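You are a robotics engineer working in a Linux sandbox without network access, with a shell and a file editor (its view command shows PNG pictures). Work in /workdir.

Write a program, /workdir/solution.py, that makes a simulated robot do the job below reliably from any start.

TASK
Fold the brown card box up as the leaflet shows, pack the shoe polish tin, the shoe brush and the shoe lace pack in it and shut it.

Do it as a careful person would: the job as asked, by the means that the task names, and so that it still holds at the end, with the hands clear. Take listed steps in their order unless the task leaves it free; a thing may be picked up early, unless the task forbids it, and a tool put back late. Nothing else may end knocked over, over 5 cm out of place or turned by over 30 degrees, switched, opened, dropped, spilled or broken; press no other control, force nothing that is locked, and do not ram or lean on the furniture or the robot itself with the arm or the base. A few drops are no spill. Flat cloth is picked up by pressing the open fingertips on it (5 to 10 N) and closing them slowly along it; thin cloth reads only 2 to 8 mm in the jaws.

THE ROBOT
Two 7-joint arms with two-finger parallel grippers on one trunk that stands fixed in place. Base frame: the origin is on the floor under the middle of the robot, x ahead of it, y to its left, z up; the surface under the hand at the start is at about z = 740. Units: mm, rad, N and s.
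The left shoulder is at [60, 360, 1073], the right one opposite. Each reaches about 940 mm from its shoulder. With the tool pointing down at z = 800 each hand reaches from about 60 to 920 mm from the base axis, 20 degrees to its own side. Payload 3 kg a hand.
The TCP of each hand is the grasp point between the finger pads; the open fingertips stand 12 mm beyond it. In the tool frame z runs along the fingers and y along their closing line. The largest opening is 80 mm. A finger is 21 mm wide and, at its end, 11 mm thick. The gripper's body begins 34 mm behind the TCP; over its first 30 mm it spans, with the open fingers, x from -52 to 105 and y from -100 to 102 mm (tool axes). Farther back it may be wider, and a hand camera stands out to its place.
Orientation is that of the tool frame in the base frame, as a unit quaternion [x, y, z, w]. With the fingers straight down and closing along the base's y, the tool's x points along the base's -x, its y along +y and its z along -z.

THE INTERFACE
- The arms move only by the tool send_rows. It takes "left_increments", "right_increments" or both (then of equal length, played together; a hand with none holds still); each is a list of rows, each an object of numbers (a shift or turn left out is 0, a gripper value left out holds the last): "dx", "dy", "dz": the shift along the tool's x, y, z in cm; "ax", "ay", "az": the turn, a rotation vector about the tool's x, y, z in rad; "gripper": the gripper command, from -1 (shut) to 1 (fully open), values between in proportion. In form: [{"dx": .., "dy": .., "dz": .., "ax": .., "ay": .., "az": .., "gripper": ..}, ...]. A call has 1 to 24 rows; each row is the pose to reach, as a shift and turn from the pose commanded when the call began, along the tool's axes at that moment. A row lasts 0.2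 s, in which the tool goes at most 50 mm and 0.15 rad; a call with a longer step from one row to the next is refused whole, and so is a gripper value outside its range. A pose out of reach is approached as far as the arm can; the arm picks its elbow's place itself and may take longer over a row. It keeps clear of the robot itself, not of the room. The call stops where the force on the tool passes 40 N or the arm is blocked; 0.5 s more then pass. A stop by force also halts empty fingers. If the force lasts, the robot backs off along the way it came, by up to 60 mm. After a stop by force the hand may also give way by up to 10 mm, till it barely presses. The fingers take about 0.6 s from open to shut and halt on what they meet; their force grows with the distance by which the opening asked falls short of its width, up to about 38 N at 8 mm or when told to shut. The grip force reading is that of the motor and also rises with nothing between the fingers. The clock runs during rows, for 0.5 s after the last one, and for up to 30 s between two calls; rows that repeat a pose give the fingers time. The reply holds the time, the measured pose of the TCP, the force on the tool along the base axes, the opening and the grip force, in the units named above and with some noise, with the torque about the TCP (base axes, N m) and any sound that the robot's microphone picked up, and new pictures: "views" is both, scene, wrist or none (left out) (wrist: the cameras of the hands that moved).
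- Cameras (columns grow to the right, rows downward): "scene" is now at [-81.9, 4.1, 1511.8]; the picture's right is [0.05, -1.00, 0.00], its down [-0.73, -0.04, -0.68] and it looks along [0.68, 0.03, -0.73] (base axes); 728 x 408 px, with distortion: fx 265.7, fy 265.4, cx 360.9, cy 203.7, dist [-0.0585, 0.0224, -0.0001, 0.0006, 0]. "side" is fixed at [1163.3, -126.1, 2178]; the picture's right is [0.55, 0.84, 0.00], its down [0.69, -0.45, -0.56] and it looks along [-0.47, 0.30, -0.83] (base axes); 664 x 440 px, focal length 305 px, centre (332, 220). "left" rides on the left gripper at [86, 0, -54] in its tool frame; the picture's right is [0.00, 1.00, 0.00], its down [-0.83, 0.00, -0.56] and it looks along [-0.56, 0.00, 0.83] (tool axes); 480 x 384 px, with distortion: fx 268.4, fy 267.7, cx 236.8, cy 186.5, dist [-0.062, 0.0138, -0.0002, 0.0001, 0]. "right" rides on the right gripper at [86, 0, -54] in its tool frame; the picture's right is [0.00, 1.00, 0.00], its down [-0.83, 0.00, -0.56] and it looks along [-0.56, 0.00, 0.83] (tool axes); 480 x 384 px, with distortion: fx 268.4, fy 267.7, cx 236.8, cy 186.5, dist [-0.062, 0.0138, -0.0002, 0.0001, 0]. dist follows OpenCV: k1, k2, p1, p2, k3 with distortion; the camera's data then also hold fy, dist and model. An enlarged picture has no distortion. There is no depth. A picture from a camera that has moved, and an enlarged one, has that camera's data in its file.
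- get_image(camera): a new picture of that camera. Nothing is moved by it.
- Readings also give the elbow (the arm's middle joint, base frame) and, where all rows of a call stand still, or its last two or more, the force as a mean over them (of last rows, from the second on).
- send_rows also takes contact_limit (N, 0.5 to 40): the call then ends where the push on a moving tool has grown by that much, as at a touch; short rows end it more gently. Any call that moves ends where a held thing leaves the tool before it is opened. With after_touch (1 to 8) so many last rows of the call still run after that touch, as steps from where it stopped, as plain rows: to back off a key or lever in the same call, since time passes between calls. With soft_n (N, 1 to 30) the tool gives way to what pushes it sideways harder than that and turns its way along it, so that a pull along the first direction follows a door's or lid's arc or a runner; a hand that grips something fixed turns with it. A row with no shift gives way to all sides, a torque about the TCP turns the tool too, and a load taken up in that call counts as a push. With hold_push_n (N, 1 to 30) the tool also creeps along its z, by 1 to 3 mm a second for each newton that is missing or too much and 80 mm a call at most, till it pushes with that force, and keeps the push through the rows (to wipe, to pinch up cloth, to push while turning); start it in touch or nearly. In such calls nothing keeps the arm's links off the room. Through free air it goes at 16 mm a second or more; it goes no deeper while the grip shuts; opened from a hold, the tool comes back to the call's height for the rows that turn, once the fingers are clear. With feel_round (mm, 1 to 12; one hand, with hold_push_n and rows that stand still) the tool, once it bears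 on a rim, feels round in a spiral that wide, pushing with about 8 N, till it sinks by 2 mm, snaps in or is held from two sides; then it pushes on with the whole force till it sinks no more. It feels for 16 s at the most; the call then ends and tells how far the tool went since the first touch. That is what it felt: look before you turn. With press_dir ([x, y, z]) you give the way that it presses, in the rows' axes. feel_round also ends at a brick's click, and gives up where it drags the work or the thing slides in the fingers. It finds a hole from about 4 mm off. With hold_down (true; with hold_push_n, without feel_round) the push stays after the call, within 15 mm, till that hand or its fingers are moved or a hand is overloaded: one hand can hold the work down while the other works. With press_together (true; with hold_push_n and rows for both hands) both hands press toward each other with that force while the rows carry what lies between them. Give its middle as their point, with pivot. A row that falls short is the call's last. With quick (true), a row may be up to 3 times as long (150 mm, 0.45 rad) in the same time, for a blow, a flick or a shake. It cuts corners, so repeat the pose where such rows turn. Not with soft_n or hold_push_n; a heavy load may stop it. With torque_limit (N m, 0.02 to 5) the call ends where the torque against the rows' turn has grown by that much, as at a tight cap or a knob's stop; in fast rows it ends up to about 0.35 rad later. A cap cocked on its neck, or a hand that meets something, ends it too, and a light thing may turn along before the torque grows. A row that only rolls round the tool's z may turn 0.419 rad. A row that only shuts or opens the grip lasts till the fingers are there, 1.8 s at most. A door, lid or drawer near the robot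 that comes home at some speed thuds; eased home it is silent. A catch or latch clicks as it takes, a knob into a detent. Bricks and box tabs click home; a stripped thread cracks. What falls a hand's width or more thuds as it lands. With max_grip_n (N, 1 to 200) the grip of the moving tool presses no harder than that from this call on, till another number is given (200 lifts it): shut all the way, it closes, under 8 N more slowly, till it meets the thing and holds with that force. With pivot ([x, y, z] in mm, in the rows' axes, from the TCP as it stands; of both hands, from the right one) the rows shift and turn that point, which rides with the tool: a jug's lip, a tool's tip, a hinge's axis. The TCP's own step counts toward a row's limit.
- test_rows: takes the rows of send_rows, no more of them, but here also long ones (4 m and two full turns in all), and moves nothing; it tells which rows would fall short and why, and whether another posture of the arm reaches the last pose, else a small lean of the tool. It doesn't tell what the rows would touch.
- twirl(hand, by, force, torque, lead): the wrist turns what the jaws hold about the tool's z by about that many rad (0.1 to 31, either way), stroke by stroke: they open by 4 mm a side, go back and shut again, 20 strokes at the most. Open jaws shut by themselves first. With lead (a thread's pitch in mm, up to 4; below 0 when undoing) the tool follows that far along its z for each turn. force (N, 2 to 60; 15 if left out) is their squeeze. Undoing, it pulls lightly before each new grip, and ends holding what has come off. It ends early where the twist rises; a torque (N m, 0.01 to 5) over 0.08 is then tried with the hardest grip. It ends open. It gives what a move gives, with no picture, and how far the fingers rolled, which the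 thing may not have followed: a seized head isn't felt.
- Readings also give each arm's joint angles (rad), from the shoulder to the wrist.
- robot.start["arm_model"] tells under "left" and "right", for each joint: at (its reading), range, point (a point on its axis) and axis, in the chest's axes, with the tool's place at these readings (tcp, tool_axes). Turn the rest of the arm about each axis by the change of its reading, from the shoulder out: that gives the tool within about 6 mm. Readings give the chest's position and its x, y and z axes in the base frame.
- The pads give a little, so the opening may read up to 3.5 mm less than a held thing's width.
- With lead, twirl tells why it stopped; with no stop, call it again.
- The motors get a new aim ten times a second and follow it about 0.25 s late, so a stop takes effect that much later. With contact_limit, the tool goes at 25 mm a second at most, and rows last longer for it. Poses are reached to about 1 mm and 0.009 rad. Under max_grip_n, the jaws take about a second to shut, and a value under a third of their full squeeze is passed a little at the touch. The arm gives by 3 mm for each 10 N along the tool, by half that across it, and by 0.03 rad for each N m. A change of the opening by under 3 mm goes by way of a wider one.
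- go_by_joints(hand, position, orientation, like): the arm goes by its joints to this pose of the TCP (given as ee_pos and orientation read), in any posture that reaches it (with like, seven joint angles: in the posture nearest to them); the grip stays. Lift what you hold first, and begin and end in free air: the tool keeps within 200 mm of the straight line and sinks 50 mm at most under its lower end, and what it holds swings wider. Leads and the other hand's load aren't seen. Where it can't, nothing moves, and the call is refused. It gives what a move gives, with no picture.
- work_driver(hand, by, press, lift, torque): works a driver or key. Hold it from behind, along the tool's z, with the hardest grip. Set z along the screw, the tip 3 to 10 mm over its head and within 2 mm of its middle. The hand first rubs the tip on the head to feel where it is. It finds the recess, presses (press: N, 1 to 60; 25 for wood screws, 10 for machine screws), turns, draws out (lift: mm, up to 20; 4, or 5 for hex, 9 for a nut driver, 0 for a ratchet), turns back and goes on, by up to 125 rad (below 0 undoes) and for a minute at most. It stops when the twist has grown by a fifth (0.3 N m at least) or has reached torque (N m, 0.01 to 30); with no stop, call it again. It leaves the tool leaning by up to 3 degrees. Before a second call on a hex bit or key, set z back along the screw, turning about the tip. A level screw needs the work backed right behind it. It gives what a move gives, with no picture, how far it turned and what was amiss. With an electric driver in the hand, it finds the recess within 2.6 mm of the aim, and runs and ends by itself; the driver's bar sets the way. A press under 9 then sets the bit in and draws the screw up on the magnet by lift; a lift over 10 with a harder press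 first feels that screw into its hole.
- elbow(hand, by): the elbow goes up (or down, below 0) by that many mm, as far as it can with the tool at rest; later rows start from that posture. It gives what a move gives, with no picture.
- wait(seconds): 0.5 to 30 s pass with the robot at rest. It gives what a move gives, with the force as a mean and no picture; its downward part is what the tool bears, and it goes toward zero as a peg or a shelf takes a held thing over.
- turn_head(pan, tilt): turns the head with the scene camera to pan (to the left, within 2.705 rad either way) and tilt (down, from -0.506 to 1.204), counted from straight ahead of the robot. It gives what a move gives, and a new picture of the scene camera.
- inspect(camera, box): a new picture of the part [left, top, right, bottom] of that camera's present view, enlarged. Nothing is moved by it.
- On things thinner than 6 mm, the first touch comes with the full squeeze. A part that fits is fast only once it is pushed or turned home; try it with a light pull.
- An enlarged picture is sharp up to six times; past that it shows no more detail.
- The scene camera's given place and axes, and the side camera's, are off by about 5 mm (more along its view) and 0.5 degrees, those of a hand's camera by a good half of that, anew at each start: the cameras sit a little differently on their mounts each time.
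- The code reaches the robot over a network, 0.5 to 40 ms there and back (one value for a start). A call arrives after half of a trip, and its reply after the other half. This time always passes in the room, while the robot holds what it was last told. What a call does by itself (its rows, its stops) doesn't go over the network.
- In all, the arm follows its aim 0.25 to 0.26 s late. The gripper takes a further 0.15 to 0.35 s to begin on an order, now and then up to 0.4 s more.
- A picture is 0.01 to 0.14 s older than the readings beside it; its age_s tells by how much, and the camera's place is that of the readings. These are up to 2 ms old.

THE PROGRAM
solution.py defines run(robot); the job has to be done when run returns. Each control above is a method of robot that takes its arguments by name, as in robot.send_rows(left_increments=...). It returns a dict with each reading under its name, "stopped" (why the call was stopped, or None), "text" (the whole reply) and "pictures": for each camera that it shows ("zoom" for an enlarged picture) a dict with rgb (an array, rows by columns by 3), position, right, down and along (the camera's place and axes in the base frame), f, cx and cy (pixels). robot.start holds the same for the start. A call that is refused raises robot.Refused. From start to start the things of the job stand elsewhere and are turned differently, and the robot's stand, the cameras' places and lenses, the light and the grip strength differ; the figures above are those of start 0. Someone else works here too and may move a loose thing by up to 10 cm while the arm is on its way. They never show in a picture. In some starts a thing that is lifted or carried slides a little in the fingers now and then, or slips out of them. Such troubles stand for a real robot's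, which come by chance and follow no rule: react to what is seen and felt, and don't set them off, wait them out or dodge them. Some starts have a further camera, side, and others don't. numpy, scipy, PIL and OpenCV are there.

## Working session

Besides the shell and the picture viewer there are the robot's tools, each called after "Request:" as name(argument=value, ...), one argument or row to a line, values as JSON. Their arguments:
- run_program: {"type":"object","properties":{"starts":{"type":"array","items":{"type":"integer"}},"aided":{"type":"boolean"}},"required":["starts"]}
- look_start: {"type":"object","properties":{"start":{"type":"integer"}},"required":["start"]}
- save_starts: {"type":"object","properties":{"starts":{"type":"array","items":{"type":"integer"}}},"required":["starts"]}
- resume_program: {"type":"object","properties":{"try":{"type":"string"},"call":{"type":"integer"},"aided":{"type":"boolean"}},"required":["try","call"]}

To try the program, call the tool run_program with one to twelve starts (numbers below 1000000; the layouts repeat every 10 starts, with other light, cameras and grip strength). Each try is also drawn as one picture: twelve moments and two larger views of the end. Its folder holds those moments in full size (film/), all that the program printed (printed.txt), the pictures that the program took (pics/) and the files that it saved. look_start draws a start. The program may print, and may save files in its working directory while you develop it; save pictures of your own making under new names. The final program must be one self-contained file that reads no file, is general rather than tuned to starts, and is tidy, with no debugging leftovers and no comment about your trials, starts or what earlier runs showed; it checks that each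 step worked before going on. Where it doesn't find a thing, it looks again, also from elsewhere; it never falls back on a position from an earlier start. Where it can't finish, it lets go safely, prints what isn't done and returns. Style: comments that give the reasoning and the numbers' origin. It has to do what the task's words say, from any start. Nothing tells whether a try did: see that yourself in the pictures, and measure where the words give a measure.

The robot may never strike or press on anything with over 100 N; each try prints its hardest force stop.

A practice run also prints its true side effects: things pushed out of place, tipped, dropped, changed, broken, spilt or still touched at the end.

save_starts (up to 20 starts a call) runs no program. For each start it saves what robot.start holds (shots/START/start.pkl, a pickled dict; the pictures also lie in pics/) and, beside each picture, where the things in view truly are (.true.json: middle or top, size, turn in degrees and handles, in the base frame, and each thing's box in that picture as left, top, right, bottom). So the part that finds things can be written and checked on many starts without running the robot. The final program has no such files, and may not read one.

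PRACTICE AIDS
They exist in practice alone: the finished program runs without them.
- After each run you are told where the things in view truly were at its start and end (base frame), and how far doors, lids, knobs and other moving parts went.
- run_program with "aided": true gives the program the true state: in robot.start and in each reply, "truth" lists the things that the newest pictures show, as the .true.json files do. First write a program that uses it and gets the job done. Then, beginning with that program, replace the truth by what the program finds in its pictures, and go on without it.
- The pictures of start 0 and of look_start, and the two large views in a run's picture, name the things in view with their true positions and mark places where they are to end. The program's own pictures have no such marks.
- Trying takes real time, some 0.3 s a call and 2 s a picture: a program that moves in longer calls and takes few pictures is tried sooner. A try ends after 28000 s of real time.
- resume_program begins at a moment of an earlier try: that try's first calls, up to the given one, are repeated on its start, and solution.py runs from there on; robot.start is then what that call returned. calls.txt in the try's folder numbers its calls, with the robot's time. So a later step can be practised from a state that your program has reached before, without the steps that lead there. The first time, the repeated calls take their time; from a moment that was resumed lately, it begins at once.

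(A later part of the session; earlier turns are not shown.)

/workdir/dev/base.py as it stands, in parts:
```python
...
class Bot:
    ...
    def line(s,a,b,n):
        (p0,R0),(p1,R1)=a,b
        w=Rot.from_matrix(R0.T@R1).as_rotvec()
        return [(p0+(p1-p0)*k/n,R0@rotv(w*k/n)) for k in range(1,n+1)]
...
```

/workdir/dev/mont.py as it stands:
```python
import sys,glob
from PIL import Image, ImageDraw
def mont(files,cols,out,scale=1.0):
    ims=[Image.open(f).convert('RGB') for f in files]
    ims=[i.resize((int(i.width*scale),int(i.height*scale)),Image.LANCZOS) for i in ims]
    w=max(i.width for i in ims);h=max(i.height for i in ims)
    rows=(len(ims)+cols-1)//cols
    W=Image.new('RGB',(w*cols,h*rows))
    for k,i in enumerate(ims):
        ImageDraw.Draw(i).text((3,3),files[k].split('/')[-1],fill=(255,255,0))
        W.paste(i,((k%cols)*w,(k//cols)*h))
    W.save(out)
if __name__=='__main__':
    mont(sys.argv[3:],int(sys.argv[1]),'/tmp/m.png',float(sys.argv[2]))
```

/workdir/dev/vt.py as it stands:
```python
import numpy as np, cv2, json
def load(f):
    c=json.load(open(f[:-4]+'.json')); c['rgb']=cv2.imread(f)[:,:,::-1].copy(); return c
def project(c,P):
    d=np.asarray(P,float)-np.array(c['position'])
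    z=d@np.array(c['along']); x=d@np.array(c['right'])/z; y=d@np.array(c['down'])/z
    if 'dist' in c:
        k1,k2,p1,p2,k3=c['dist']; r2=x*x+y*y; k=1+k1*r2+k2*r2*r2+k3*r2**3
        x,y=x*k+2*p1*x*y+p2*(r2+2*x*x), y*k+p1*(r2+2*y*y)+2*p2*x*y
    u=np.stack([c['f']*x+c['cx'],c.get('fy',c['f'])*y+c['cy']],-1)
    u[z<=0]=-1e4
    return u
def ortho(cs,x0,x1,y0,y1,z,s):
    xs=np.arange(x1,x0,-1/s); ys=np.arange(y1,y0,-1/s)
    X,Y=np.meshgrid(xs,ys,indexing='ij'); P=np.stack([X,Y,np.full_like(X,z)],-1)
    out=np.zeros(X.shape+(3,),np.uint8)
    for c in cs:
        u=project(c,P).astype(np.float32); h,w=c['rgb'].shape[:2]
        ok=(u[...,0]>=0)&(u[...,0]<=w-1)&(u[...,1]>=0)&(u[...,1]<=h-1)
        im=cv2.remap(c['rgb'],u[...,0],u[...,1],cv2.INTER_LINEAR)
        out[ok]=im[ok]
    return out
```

Request:
resume_program(
  try="042_start9",
  call=250,
  aided=true,
)

```text
start 9: the program ran to its end; ended at 519 s after 68 calls; force stops 1, the hardest at 43 N; side effects: shoe brush was dropped, not set down; picture: runs/043_start9/film.png
truly, at the start (base frame, mm): brown card box middle [613.0, -2.0, 741.0], turned -90.0 degrees; shoe polish tin middle [624.0, 334.0, 749.0], turned -86.0 degrees; brown card box inside top [617.0, -2.0, 742.0], turned -90.0 degrees; shoe brush middle [615.0, -334.0, 751.0], turned -88.0 degrees; shoe lace pack middle [728.0, -262.0, 749.0], turned -78.0 degrees; brown card box right front ear middle [541.0, -101.0, 741.0], turned to -0.0 degrees (shut 90.0, open 0.0); brown card box right inner wall middle [614.0, -165.0, 741.0], turned to -0.0 degrees (shut 90.0, open 0.0); brown card box right wall top middle [614.0, -137.0, 741.0], turned to -0.0 degrees (shut 90.0, open 0.0); brown card box left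 inner wall middle [613.0, 161.0, 741.0], turned to -0.0 degrees (shut 90.0, open 0.0); brown card box right outer wall middle [613.0, -109.0, 741.0], turned to -0.0 degrees (shut 90.0, open 0.0); brown card box left wall top middle [613.0, 134.0, 741.0], turned to -0.0 degrees (shut 90.0, open 0.0); brown card box left outer wall middle [613.0, 105.0, 741.0], turned to -0.0 degrees (shut 90.0, open 0.0); brown card box left front ear middle [540.0, 97.0, 741.0], turned to -0.0 degrees (shut 90.0, open 0.0); brown card box left back ear middle [686.0, 98.0, 741.0], turned to 0.0 degrees (shut 90.0, open 0.0); brown card box front wall middle [539.0, -2.0, 741.0], turned to 0.0 degrees (shut 90.0, open 0.0); brown card box right back ear middle [686.0, -101.0, 741.0], turned to 0.0 degrees (shut 90.0, open 0.0)
truly, at the end (base frame, mm): brown card box middle [601.0, 19.0, 741.0], turned -98.0 degrees; shoe polish tin middle [602.0, 15.0, 774.0], turned -1.0 degrees; shoe brush middle [611.0, 37.0, 755.0], turned 170.0 degrees; brown card box right wall top middle [590.0, -59.0, 793.0], turned to 88.8 degrees (shut 90.0, open 0.0); brown card box right outer wall middle [590.0, -61.0, 767.0], turned to 89.5 degrees (shut 90.0, open 0.0); brown card box right inner wall middle [590.0, -56.0, 768.0], turned to 90.4 degrees (shut 90.0, open 0.0); brown card box right lid wing middle [591.0, -52.0, 772.0], turned to 90.7 degrees (shut 90.0, open 0.0); brown card box right front ear middle [560.0, -54.0, 768.0], turned to 89.4 degrees (shut 90.0, open 0.0); brown card box left wall top middle [612.0, 97.0, 793.0], turned to 90.4 degrees (shut 90.0, open 0.0); brown card box back wall middle [649.0, 12.0, 767.0], turned to 91.2 degrees (shut 90.0, open 0.0); brown card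 box lid middle [601.0, 19.0, 791.0], turned to 91.3 degrees (shut 90.0, open 0.0); brown card box left front ear middle [582.0, 101.0, 768.0], turned to 89.3 degrees (shut 90.0, open 0.0); brown card box left outer wall middle [613.0, 99.0, 767.0], turned to 89.5 degrees (shut 90.0, open 0.0); brown card box left lid wing middle [611.0, 90.0, 772.0], turned to 92.0 degrees (shut 90.0, open 0.0); brown card box left inner wall middle [612.0, 94.0, 768.0], turned to 88.8 degrees (shut 90.0, open 0.0); brown card box tuck flap middle [555.0, 26.0, 766.0], turned to 88.1 degrees (shut 90.0, open 0.0)
truly, parts that move: brown card box right front ear turns from 90 (shut) to 0 (open) degrees: -0 at the start, -0 to 89.4 on the way, 89.4 at the end; brown card box right inner wall turns from 90 (shut) to 0 (open) degrees: -0 at the start, -0 to 90.4 on the way, 90.4 at the end; brown card box right wall top turns from 90 (shut) to 0 (open) degrees: -0 at the start, -0 to 89.1 on the way, 88.8 at the end; brown card box left inner wall turns from 90 (shut) to 0 (open) degrees: -0 at the start, -0 to 88.8 on the way, 88.8 at the end; brown card box right outer wall turns from 90 (shut) to 0 (open) degrees: -0 at the start, -0 to 89.5 on the way, 89.5 at the end; brown card box left wall top turns from 90 (shut) to 0 (open) degrees: -0 at the start, -0 to 90.6 on the way, 90.4 at the end; brown card box left outer wall turns from 90 (shut) to 0 (open) degrees: -0 at the start, -0 to 89.5 on the way, 89.5 at the end; brown card box left front ear turns from 90 (shut) to 0 (open) degrees: -0 at the start, -0 to 89.4 on the way, 89.3 at the end
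[253] look box[603, 9, 741] y-6 t0 LLidw=-1 LWt=91 LbE=89 LfE=89 LiW=89 Lid=-2 LoW=89 RLidw=2 bW=84 fW=86
[256] room R [-7.6  4.4 27.1] F [ 0.1 -0.1  0.2] gap 35.8
[258] where box[604, 13, 741] y-6 t0 LLidw=-1 RLidw=2
    polish [-11.9 321.4   9. ] y-80 brush [ 5.6 14.6 15. ] y178 lace [ -0.  -30.1  11. ] y181
grip 48.3
[264] down L [-3.3  0.7 26.9] F [-2.4  1.  13.5] gap 48.8
[267] where box[605, 13, 741] y-6 t0 Lid=-2 bW=84 fW=86
    polish [-3.8 -2.4 34. ] y7 brush [ 5.1 18.6 15. ] y180 lace [ -0.9 -30.3  11. ] y181
[268] look box[605, 13, 741] y-6 t0 Lid=-2 bW=84 fW=86
tuck pinch 1.5
[275] wing L [ 55.9  51.6 107.9] F [-0.9 -0.1 -0.4] gap 9.4
[276] wpinch box[602, 15, 741] y-7 t0 LLidw=168 Lid=1 RLidw=2 bW=84 fW=86 tuck=-0
[279] wleft box[601, 15, 741] y-7 t0 LLidw=92 Lid=0 RLidw=2 bW=84 tuck=0
tuck pinch 1.4
[288] wing R [ 48.4 -53.6  95.6] F [ 1.7 -0.6 -1. ] gap 13.1
[289] wpinch box[597, 14, 741] y-6 t0 LLidw=92 Lid=-4 RLidw=153 bW=84 fW=86 tuck=4
[292] bent box[600, 15, 741] y-7 t0 LLidw=92 Lid=-0 RLidw=153 bW=84 fW=86 tuck=30
[295] corner L [ 48.7  -3.2 136.8] F [ 0.1 -0.1  1.5] gap 40.6
[296] corner box[601, 19, 742] y-10 t2 LLidw=92 Lid=-0 RLidw=152 bW=84 fW=86 tuck=112
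[299] wleft box[603, 19, 741] y-10 t0 LLidw=92 Lid=-1 RLidw=91 bW=84 tuck=112
[300] (105, 24) L [ 17.   -2.5 121.8] F [ 0.9 -0.6  1.3] gap 40.8
[301] carry box[602, 19, 741] y-10 t0 LLidw=92 Lid=13 RLidw=91 bW=87 fW=86 tuck=114
[302] (135, 34) L [-14.1  -1.7  90.7] F [ 0.3 -0.1  2.7] gap 41.2
[303] carry box[601, 20, 741] y-9 t0 LLidw=92 Lid=40 RLidw=91 bW=92 fW=86 tuck=121
[304] (157, 39) L [-23.7  -1.7  63.6] F [-0.7 -0.5  1.8] gap 41.3
[305] carry box[601, 19, 741] y-9 t0 LLidw=92 Lid=66 RLidw=91 bW=92 fW=86 tuck=120
[306] in L [-29.8  -1.3  57.9] F [-0.4 -1.8  3.7] gap 42.5
[307] in box[601, 19, 741] y-8 t0 LLidw=92 Lid=81 RLidw=91 bW=91 fW=83 tuck=106
[308] flat L [-30.2  -1.4  56.4] F [ 0.1  0.5 10.2] gap 40.2
[309] flat box[602, 19, 741] y-8 t0 LLidw=92 Lid=91 RLidw=91 bW=91 fW=83 tuck=88
[310] pressed L [-30.1  -1.4  55.9] F [-1.   3.  12.8] gap 40.0
[312] pressed box[602, 19, 741] y-8 t0 LLidw=92 Lid=91 RLidw=91 bW=91 fW=83 tuck=88
[314] left box[601, 19, 741] y-8 t0 LLidw=92 Lid=91 RLidw=91 bW=91 fW=83 tuck=88
[316] away box[601, 19, 741] y-8 t0 LLidw=92 Lid=91 RLidw=91 bW=91
[318] end box[601, 19, 741] y-8 t0 LLidw=92 Lid=91 RLidw=91 bW=91
```

```bash
cd /workdir; head -6 runs/043_start9/printed.txt | cut -c1-250; sed -n '230,256p' runs/043_start9/calls.txt | cut -c1-200; echo; sed -n '230,256p' runs/042_start9/calls.txt | cut -c1-200; python3 dev/mont.py 4 0.55 runs/043_start9/s0[1-4]*.png runs/043_start9/s1[1-9]*.png
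```

```text
[253] look box[603, 9, 741] y-6 t0 LLidw=-1 LWt=91 LbE=89 LfE=89 LiW=89 Lid=-2 LoW=89 RLidw=2 bW=84 fW=86
[256] room R [-7.6  4.4 27.1] F [ 0.1 -0.1  0.2] gap 35.8
[258] where box[604, 13, 741] y-6 t0 LLidw=-1 RLidw=2
    polish [-11.9 321.4   9. ] y-80 brush [ 5.6 14.6 15. ] y178 lace [ -0.  -30.1  11. ] y181
grip 48.3
[264] down L [-3.3  0.7 26.9] F [-2.4  1.  13.5] gap 48.8
230 354.6 s send_rows
231 355.9 s send_rows
232 356.0 s inspect
233 356.1 s get_image
234 356.1 s inspect
235 356.2 s get_image
236 360.2 s send_rows
237 361.7 s send_rows
238 363.5 s send_rows
239 368.8 s send_rows
240 370.4 s send_rows
241 370.4 s get_image
242 373.2 s send_rows
243 374.7 s send_rows
244 376.7 s send_rows
245 382.9 s send_rows
246 384.6 s send_rows
247 385.8 s send_rows
248 386.9 s send_rows
249 388.3 s send_rows
250 388.3 s inspect
251 390.4 s wait
252 390.4 s get_image
253 390.5 s inspect
254 392.5 s send_rows
255 394.2 s send_rows
256 398.0 s send_rows

230 354.6 s send_rows
231 355.9 s send_rows
232 356.0 s inspect
233 356.1 s get_image
234 356.1 s inspect
235 356.2 s get_image
236 360.2 s send_rows
237 361.7 s send_rows
238 363.5 s send_rows
239 366.4 s send_rows
240 367.3 s send_rows
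241 367.4 s get_image
242 370.1 s send_rows
243 371.7 s send_rows
244 373.2 s send_rows
245 378.2 s send_rows
246 379.9 s send_rows
247 381.1 s send_rows
248 382.2 s send_rows
249 383.6 s send_rows
250 383.6 s inspect
251 384.8 s send_rows
252 386.5 s send_rows
253 391.1 s send_rows
254 394.2 s send_rows
255 394.3 s inspect
256 397.7 s send_rows
```

View /tmp/m.png

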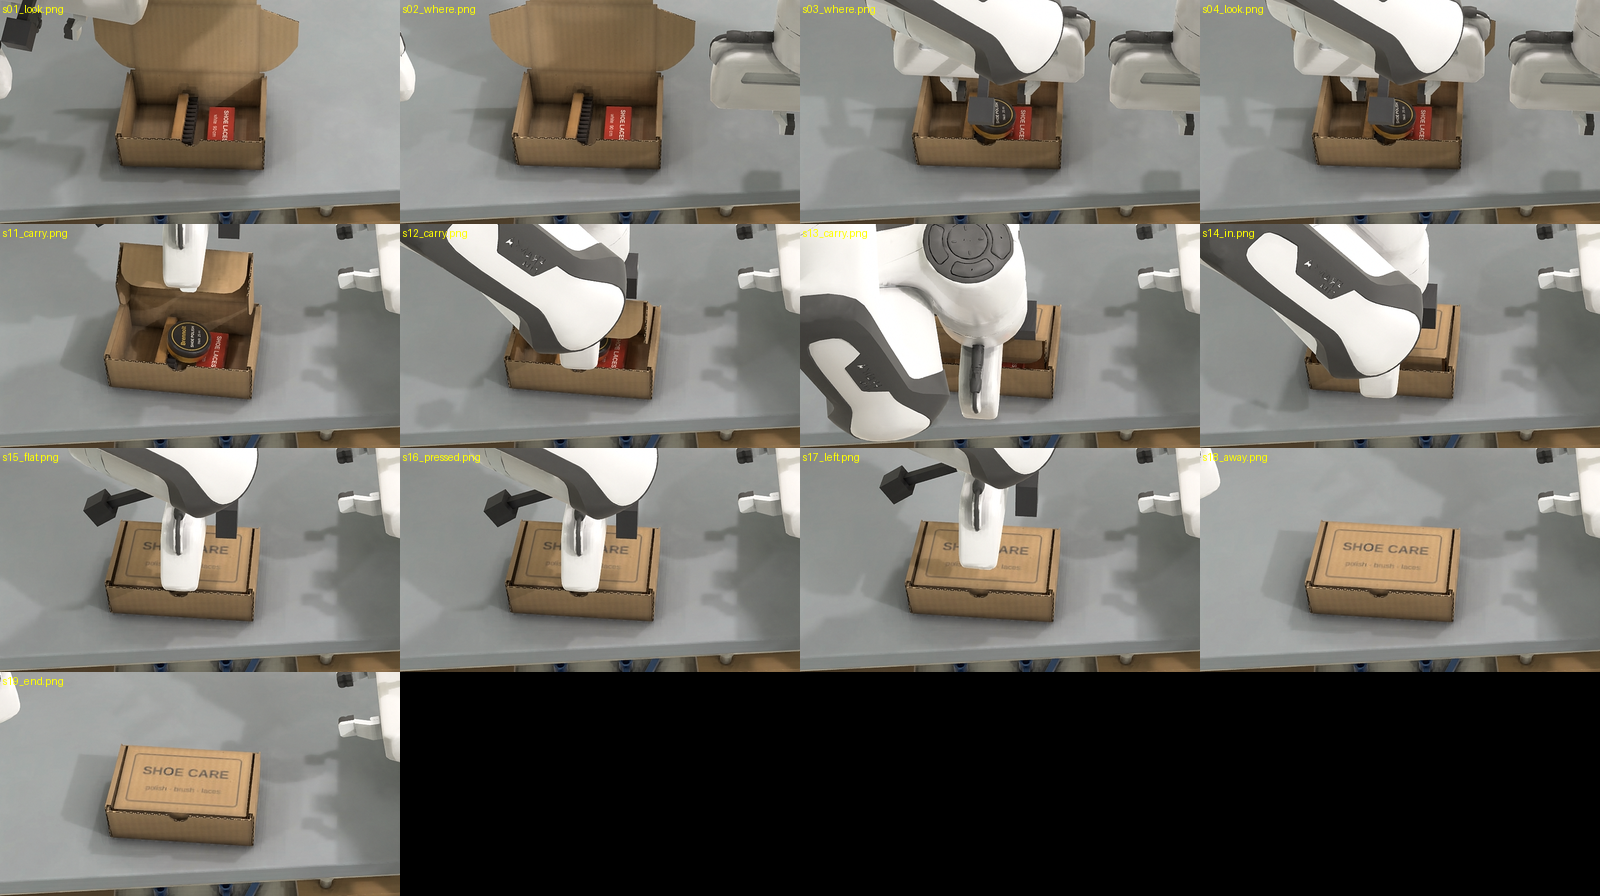

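```bash
cd /workdir
cp dev/v1/m_steps.py dev/m_steps_043.py; ls shots/0 shots/0/pics; python3 dev/mont.py 5 0.62 $(for i in 0 1 2 3 4 5 6 7 8 9; do ls shots/$i/pics/*left.png shots/$i/pics/*right.png; done); python3 - <<'E'
import pickle
for i in range(20):
    S=pickle.load(open(f'/workdir/shots/{i}/start.pkl','rb'))
    print(i,S['left_ee_pos'],S['right_ee_pos'],S['left_orientation'],S['chest position'],list(S['pictures']), round(S['pictures']['left']['f'],1))
E
```

```text
shots/0:
pics
start.pkl

shots/0/pics:
000_left.json
000_left.png
000_left.true.json
000_right.json
000_right.png
000_right.true.json
000_scene.json
000_scene.png
000_scene.true.json
000_side.json
000_side.png
000_side.true.json
0 [576.1, 190.8, 985.3] [510.7, -265.4, 1008.6] [0.0, 1.0, 0.0, 0.0] [0.1, 0.0, 1073.0] ['scene', 'right', 'left', 'side'] 268.4
1 [502.9, 163.8, 1053.7] [555.5, -307.2, 1020.9] [0.0, 1.0, 0.0, 0.0] [0.1, 0.2, 1072.9] ['scene', 'right', 'left', 'side'] 268.4
2 [609.0, 244.7, 1006.4] [478.3, -227.6, 1021.5] [0.0, 1.0, 0.0, 0.0] [0.0, -0.0, 1073.0] ['scene', 'right', 'left', 'side'] 268.4
3 [489.4, 167.0, 1016.6] [513.3, -182.0, 1022.4] [0.0, 1.0, 0.0, 0.0] [-0.1, 0.0, 1073.1] ['scene', 'right', 'left', 'side'] 268.4
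4 [488.4, 242.2, 1000.4] [555.4, -259.2, 973.4] [0.0, 1.0, 0.0, 0.0] [0.0, -0.0, 1073.0] ['scene', 'right', 'left', 'side'] 268.4
5 [514.5, 148.6, 1067.9] [490.8, -226.4, 1029.3] [0.0, 1.0, 0.0, 0.0] [-0.0, 0.1, 1072.9] ['scene', 'right', 'left', 'side'] 268.4
6 [560.6, 240.1, 1017.4] [560.6, -331.4, 1009.1] [0.0, 1.0, 0.0, 0.0] [0.1, -0.0, 1073.0] ['scene', 'right', 'left', 'side'] 268.4
7 [641.1, 229.1, 1064.8] [521.2, -313.6, 998.7] [0.0, 1.0, 0.0, 0.0] [0.2, 0.0, 1073.1] ['scene', 'right', 'left', 'side'] 268.4
8 [601.7, 194.5, 1008.1] [525.1, -324.9, 1072.3] [0.0, 1.0, 0.0, 0.0] [-0.1, 0.1, 1073.1] ['scene', 'right', 'left', 'side'] 268.4
9 [567.8, 224.0, 1081.8] [472.6, -250.6, 1028.2] [0.0, 1.0, 0.0, 0.0] [0.0, 0.0, 1073.0] ['scene', 'right', 'left', 'side'] 268.4
10 [566.8, 192.6, 1019.2] [497.8, -192.1, 1030.2] [0.0, 1.0, 0.0, 0.0] [0.2, 0.1, 1073.1] ['scene', 'right', 'left', 'side'] 268.4
11 [554.5, 212.9, 997.8] [550.7, -236.7, 982.8] [0.0, 1.0, 0.0, 0.0] [0.1, -0.0, 1073.0] ['scene', 'right', 'left', 'side'] 268.4
12 [490.0, 238.7, 1000.6] [592.3, -288.6, 989.0] [0.0, 1.0, 0.0, 0.0] [0.1, 0.0, 1073.1] ['scene', 'right', 'left', 'side'] 268.4
13 [505.8, 214.4, 1049.7] [648.9, -223.3, 1059.1] [0.001, 1.0, 0.0, -0.001] [-0.1, -0.1, 1073.0] ['scene', 'right', 'left', 'side'] 268.4
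14 [499.6, 195.7, 1026.5] [535.7, -236.5, 1079.3] [0.001, 1.0, 0.0, 0.0] [0.0, 0.0, 1073.1] ['scene', 'right', 'left', 'side'] 268.4
15 [536.2, 112.7, 1062.9] [507.4, -252.0, 984.8] [0.0, 1.0, 0.0, 0.0] [0.1, 0.0, 1073.0] ['scene', 'right', 'left', 'side'] 268.4
16 [496.2, 147.6, 1060.4] [482.3, -291.1, 1011.4] [0.0, 1.0, 0.0, 0.0] [-0.1, 0.1, 1072.9] ['scene', 'right', 'left', 'side'] 268.4
17 [663.8, 206.6, 1021.9] [597.4, -273.7, 976.7] [0.0, 1.0, 0.0, 0.0] [-0.1, -0.1, 1072.9] ['scene', 'right', 'left', 'side'] 268.4
18 [525.7, 128.2, 1016.6] [620.7, -270.4, 1011.7] [0.0, 1.0, 0.0, 0.0] [-0.1, 0.1, 1072.8] ['scene', 'right', 'left', 'side'] 268.4
19 [530.3, 137.1, 988.3] [483.0, -272.0, 1020.1] [0.0, 1.0, 0.0, 0.0] [0.1, 0.1, 1073.0] ['scene', 'right', 'left', 'side'] 268.4
```

View /tmp/m.png

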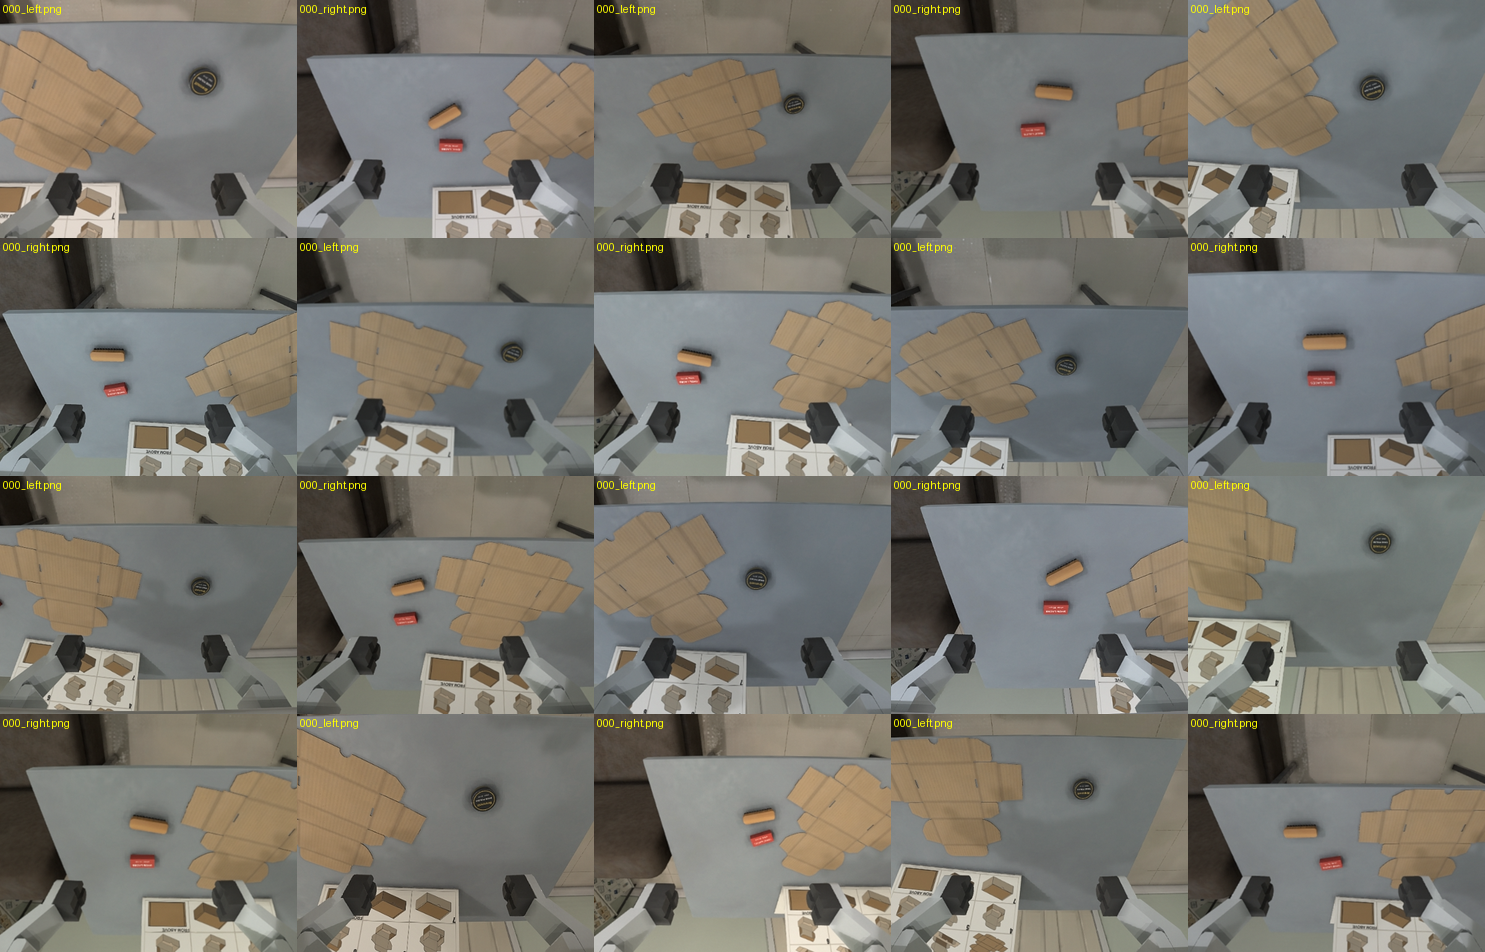

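```bash
cd /workdir; python3 - <<'E'
import pickle,json,numpy as np,cv2,sys
sys.path.insert(0,'dev')
from vt import *
tiles=[]
for i in range(10):
    cs=[load(f'shots/{i}/pics/000_{h}.png') for h in('right','left')]
    T=json.load(open(f'shots/{i}/pics/000_left.true.json'))
    T=T if isinstance(T,list) else T.get('things',T)
    b=[t for t in T if t['name']=='brown card box']
    print(i,b and (b[0]['centre'],b[0]['size'],b[0]['yaw'],b[0]['foot_top_z']))
    o=ortho(cs,400,1000,-480,480,740,0.4)
    for x in (450,500,550): cv2.line(o,(0,int((1000-x)*.4)),(12,int((1000-x)*.4)),(255,0,0),1)
    tiles.append(o)
tiles+= [tiles[0]*0]*2
cv2.imwrite('/tmp/m.png',np.vstack([np.hstack(tiles[k*4:k*4+4]) for k in range(3)])[:,:,::-1])
S=pickle.load(open('shots/0/start.pkl','rb')); print({k:(v if k!='rgb' else v.shape) for k,v in S['pictures']['left'].items()})
E
```

```text
0 ([659.0, 35.0, 741.0], [161.0, 97.0, 2.0], -127.0, [740.0, 742.0])
1 ([640.0, 74.0, 741.0], [161.0, 97.0, 2.0], -71.0, [740.0, 742.0])
2 ([638.0, 65.0, 741.0], [161.0, 97.0, 2.0], -61.0, [740.0, 742.0])
3 ([647.0, 76.0, 741.0], [161.0, 97.0, 2.0], -110.0, [740.0, 742.0])
4 ([645.0, 62.0, 741.0], [161.0, 97.0, 2.0], -66.0, [740.0, 742.0])
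5 ([631.0, -54.0, 741.0], [161.0, 97.0, 2.0], -103.0, [740.0, 742.0])
6 ([654.0, 24.0, 741.0], [161.0, 97.0, 2.0], -62.0, [740.0, 742.0])
7 ([633.0, -49.0, 741.0], [161.0, 97.0, 2.0], -105.0, [740.0, 742.0])
8 ([655.0, -27.0, 741.0], [161.0, 97.0, 2.0], -118.0, [740.0, 742.0])
9 ([613.0, -2.0, 741.0], [161.0, 97.0, 2.0], -90.0, [740.0, 742.0])
{'position': array([ 490.2,  190.8, 1038.8]), 'right': array([-3.e-04,  1.e+00,  6.e-04]), 'down': array([ 8.271e-01, -1.000e-04,  5.621e-01]), 'along': array([ 5.621e-01,  7.000e-04, -8.271e-01]), 'f': 268.4, 'cx': 236.8, 'cy': 186.5, 'fy': 267.7, 'dist': array([-0.062 ,  0.0138, -0.0002,  0.0001,  0.    ]), 'model': 'radial', 'age_s': 0.026, 'rgb': (384, 480, 3)}
```

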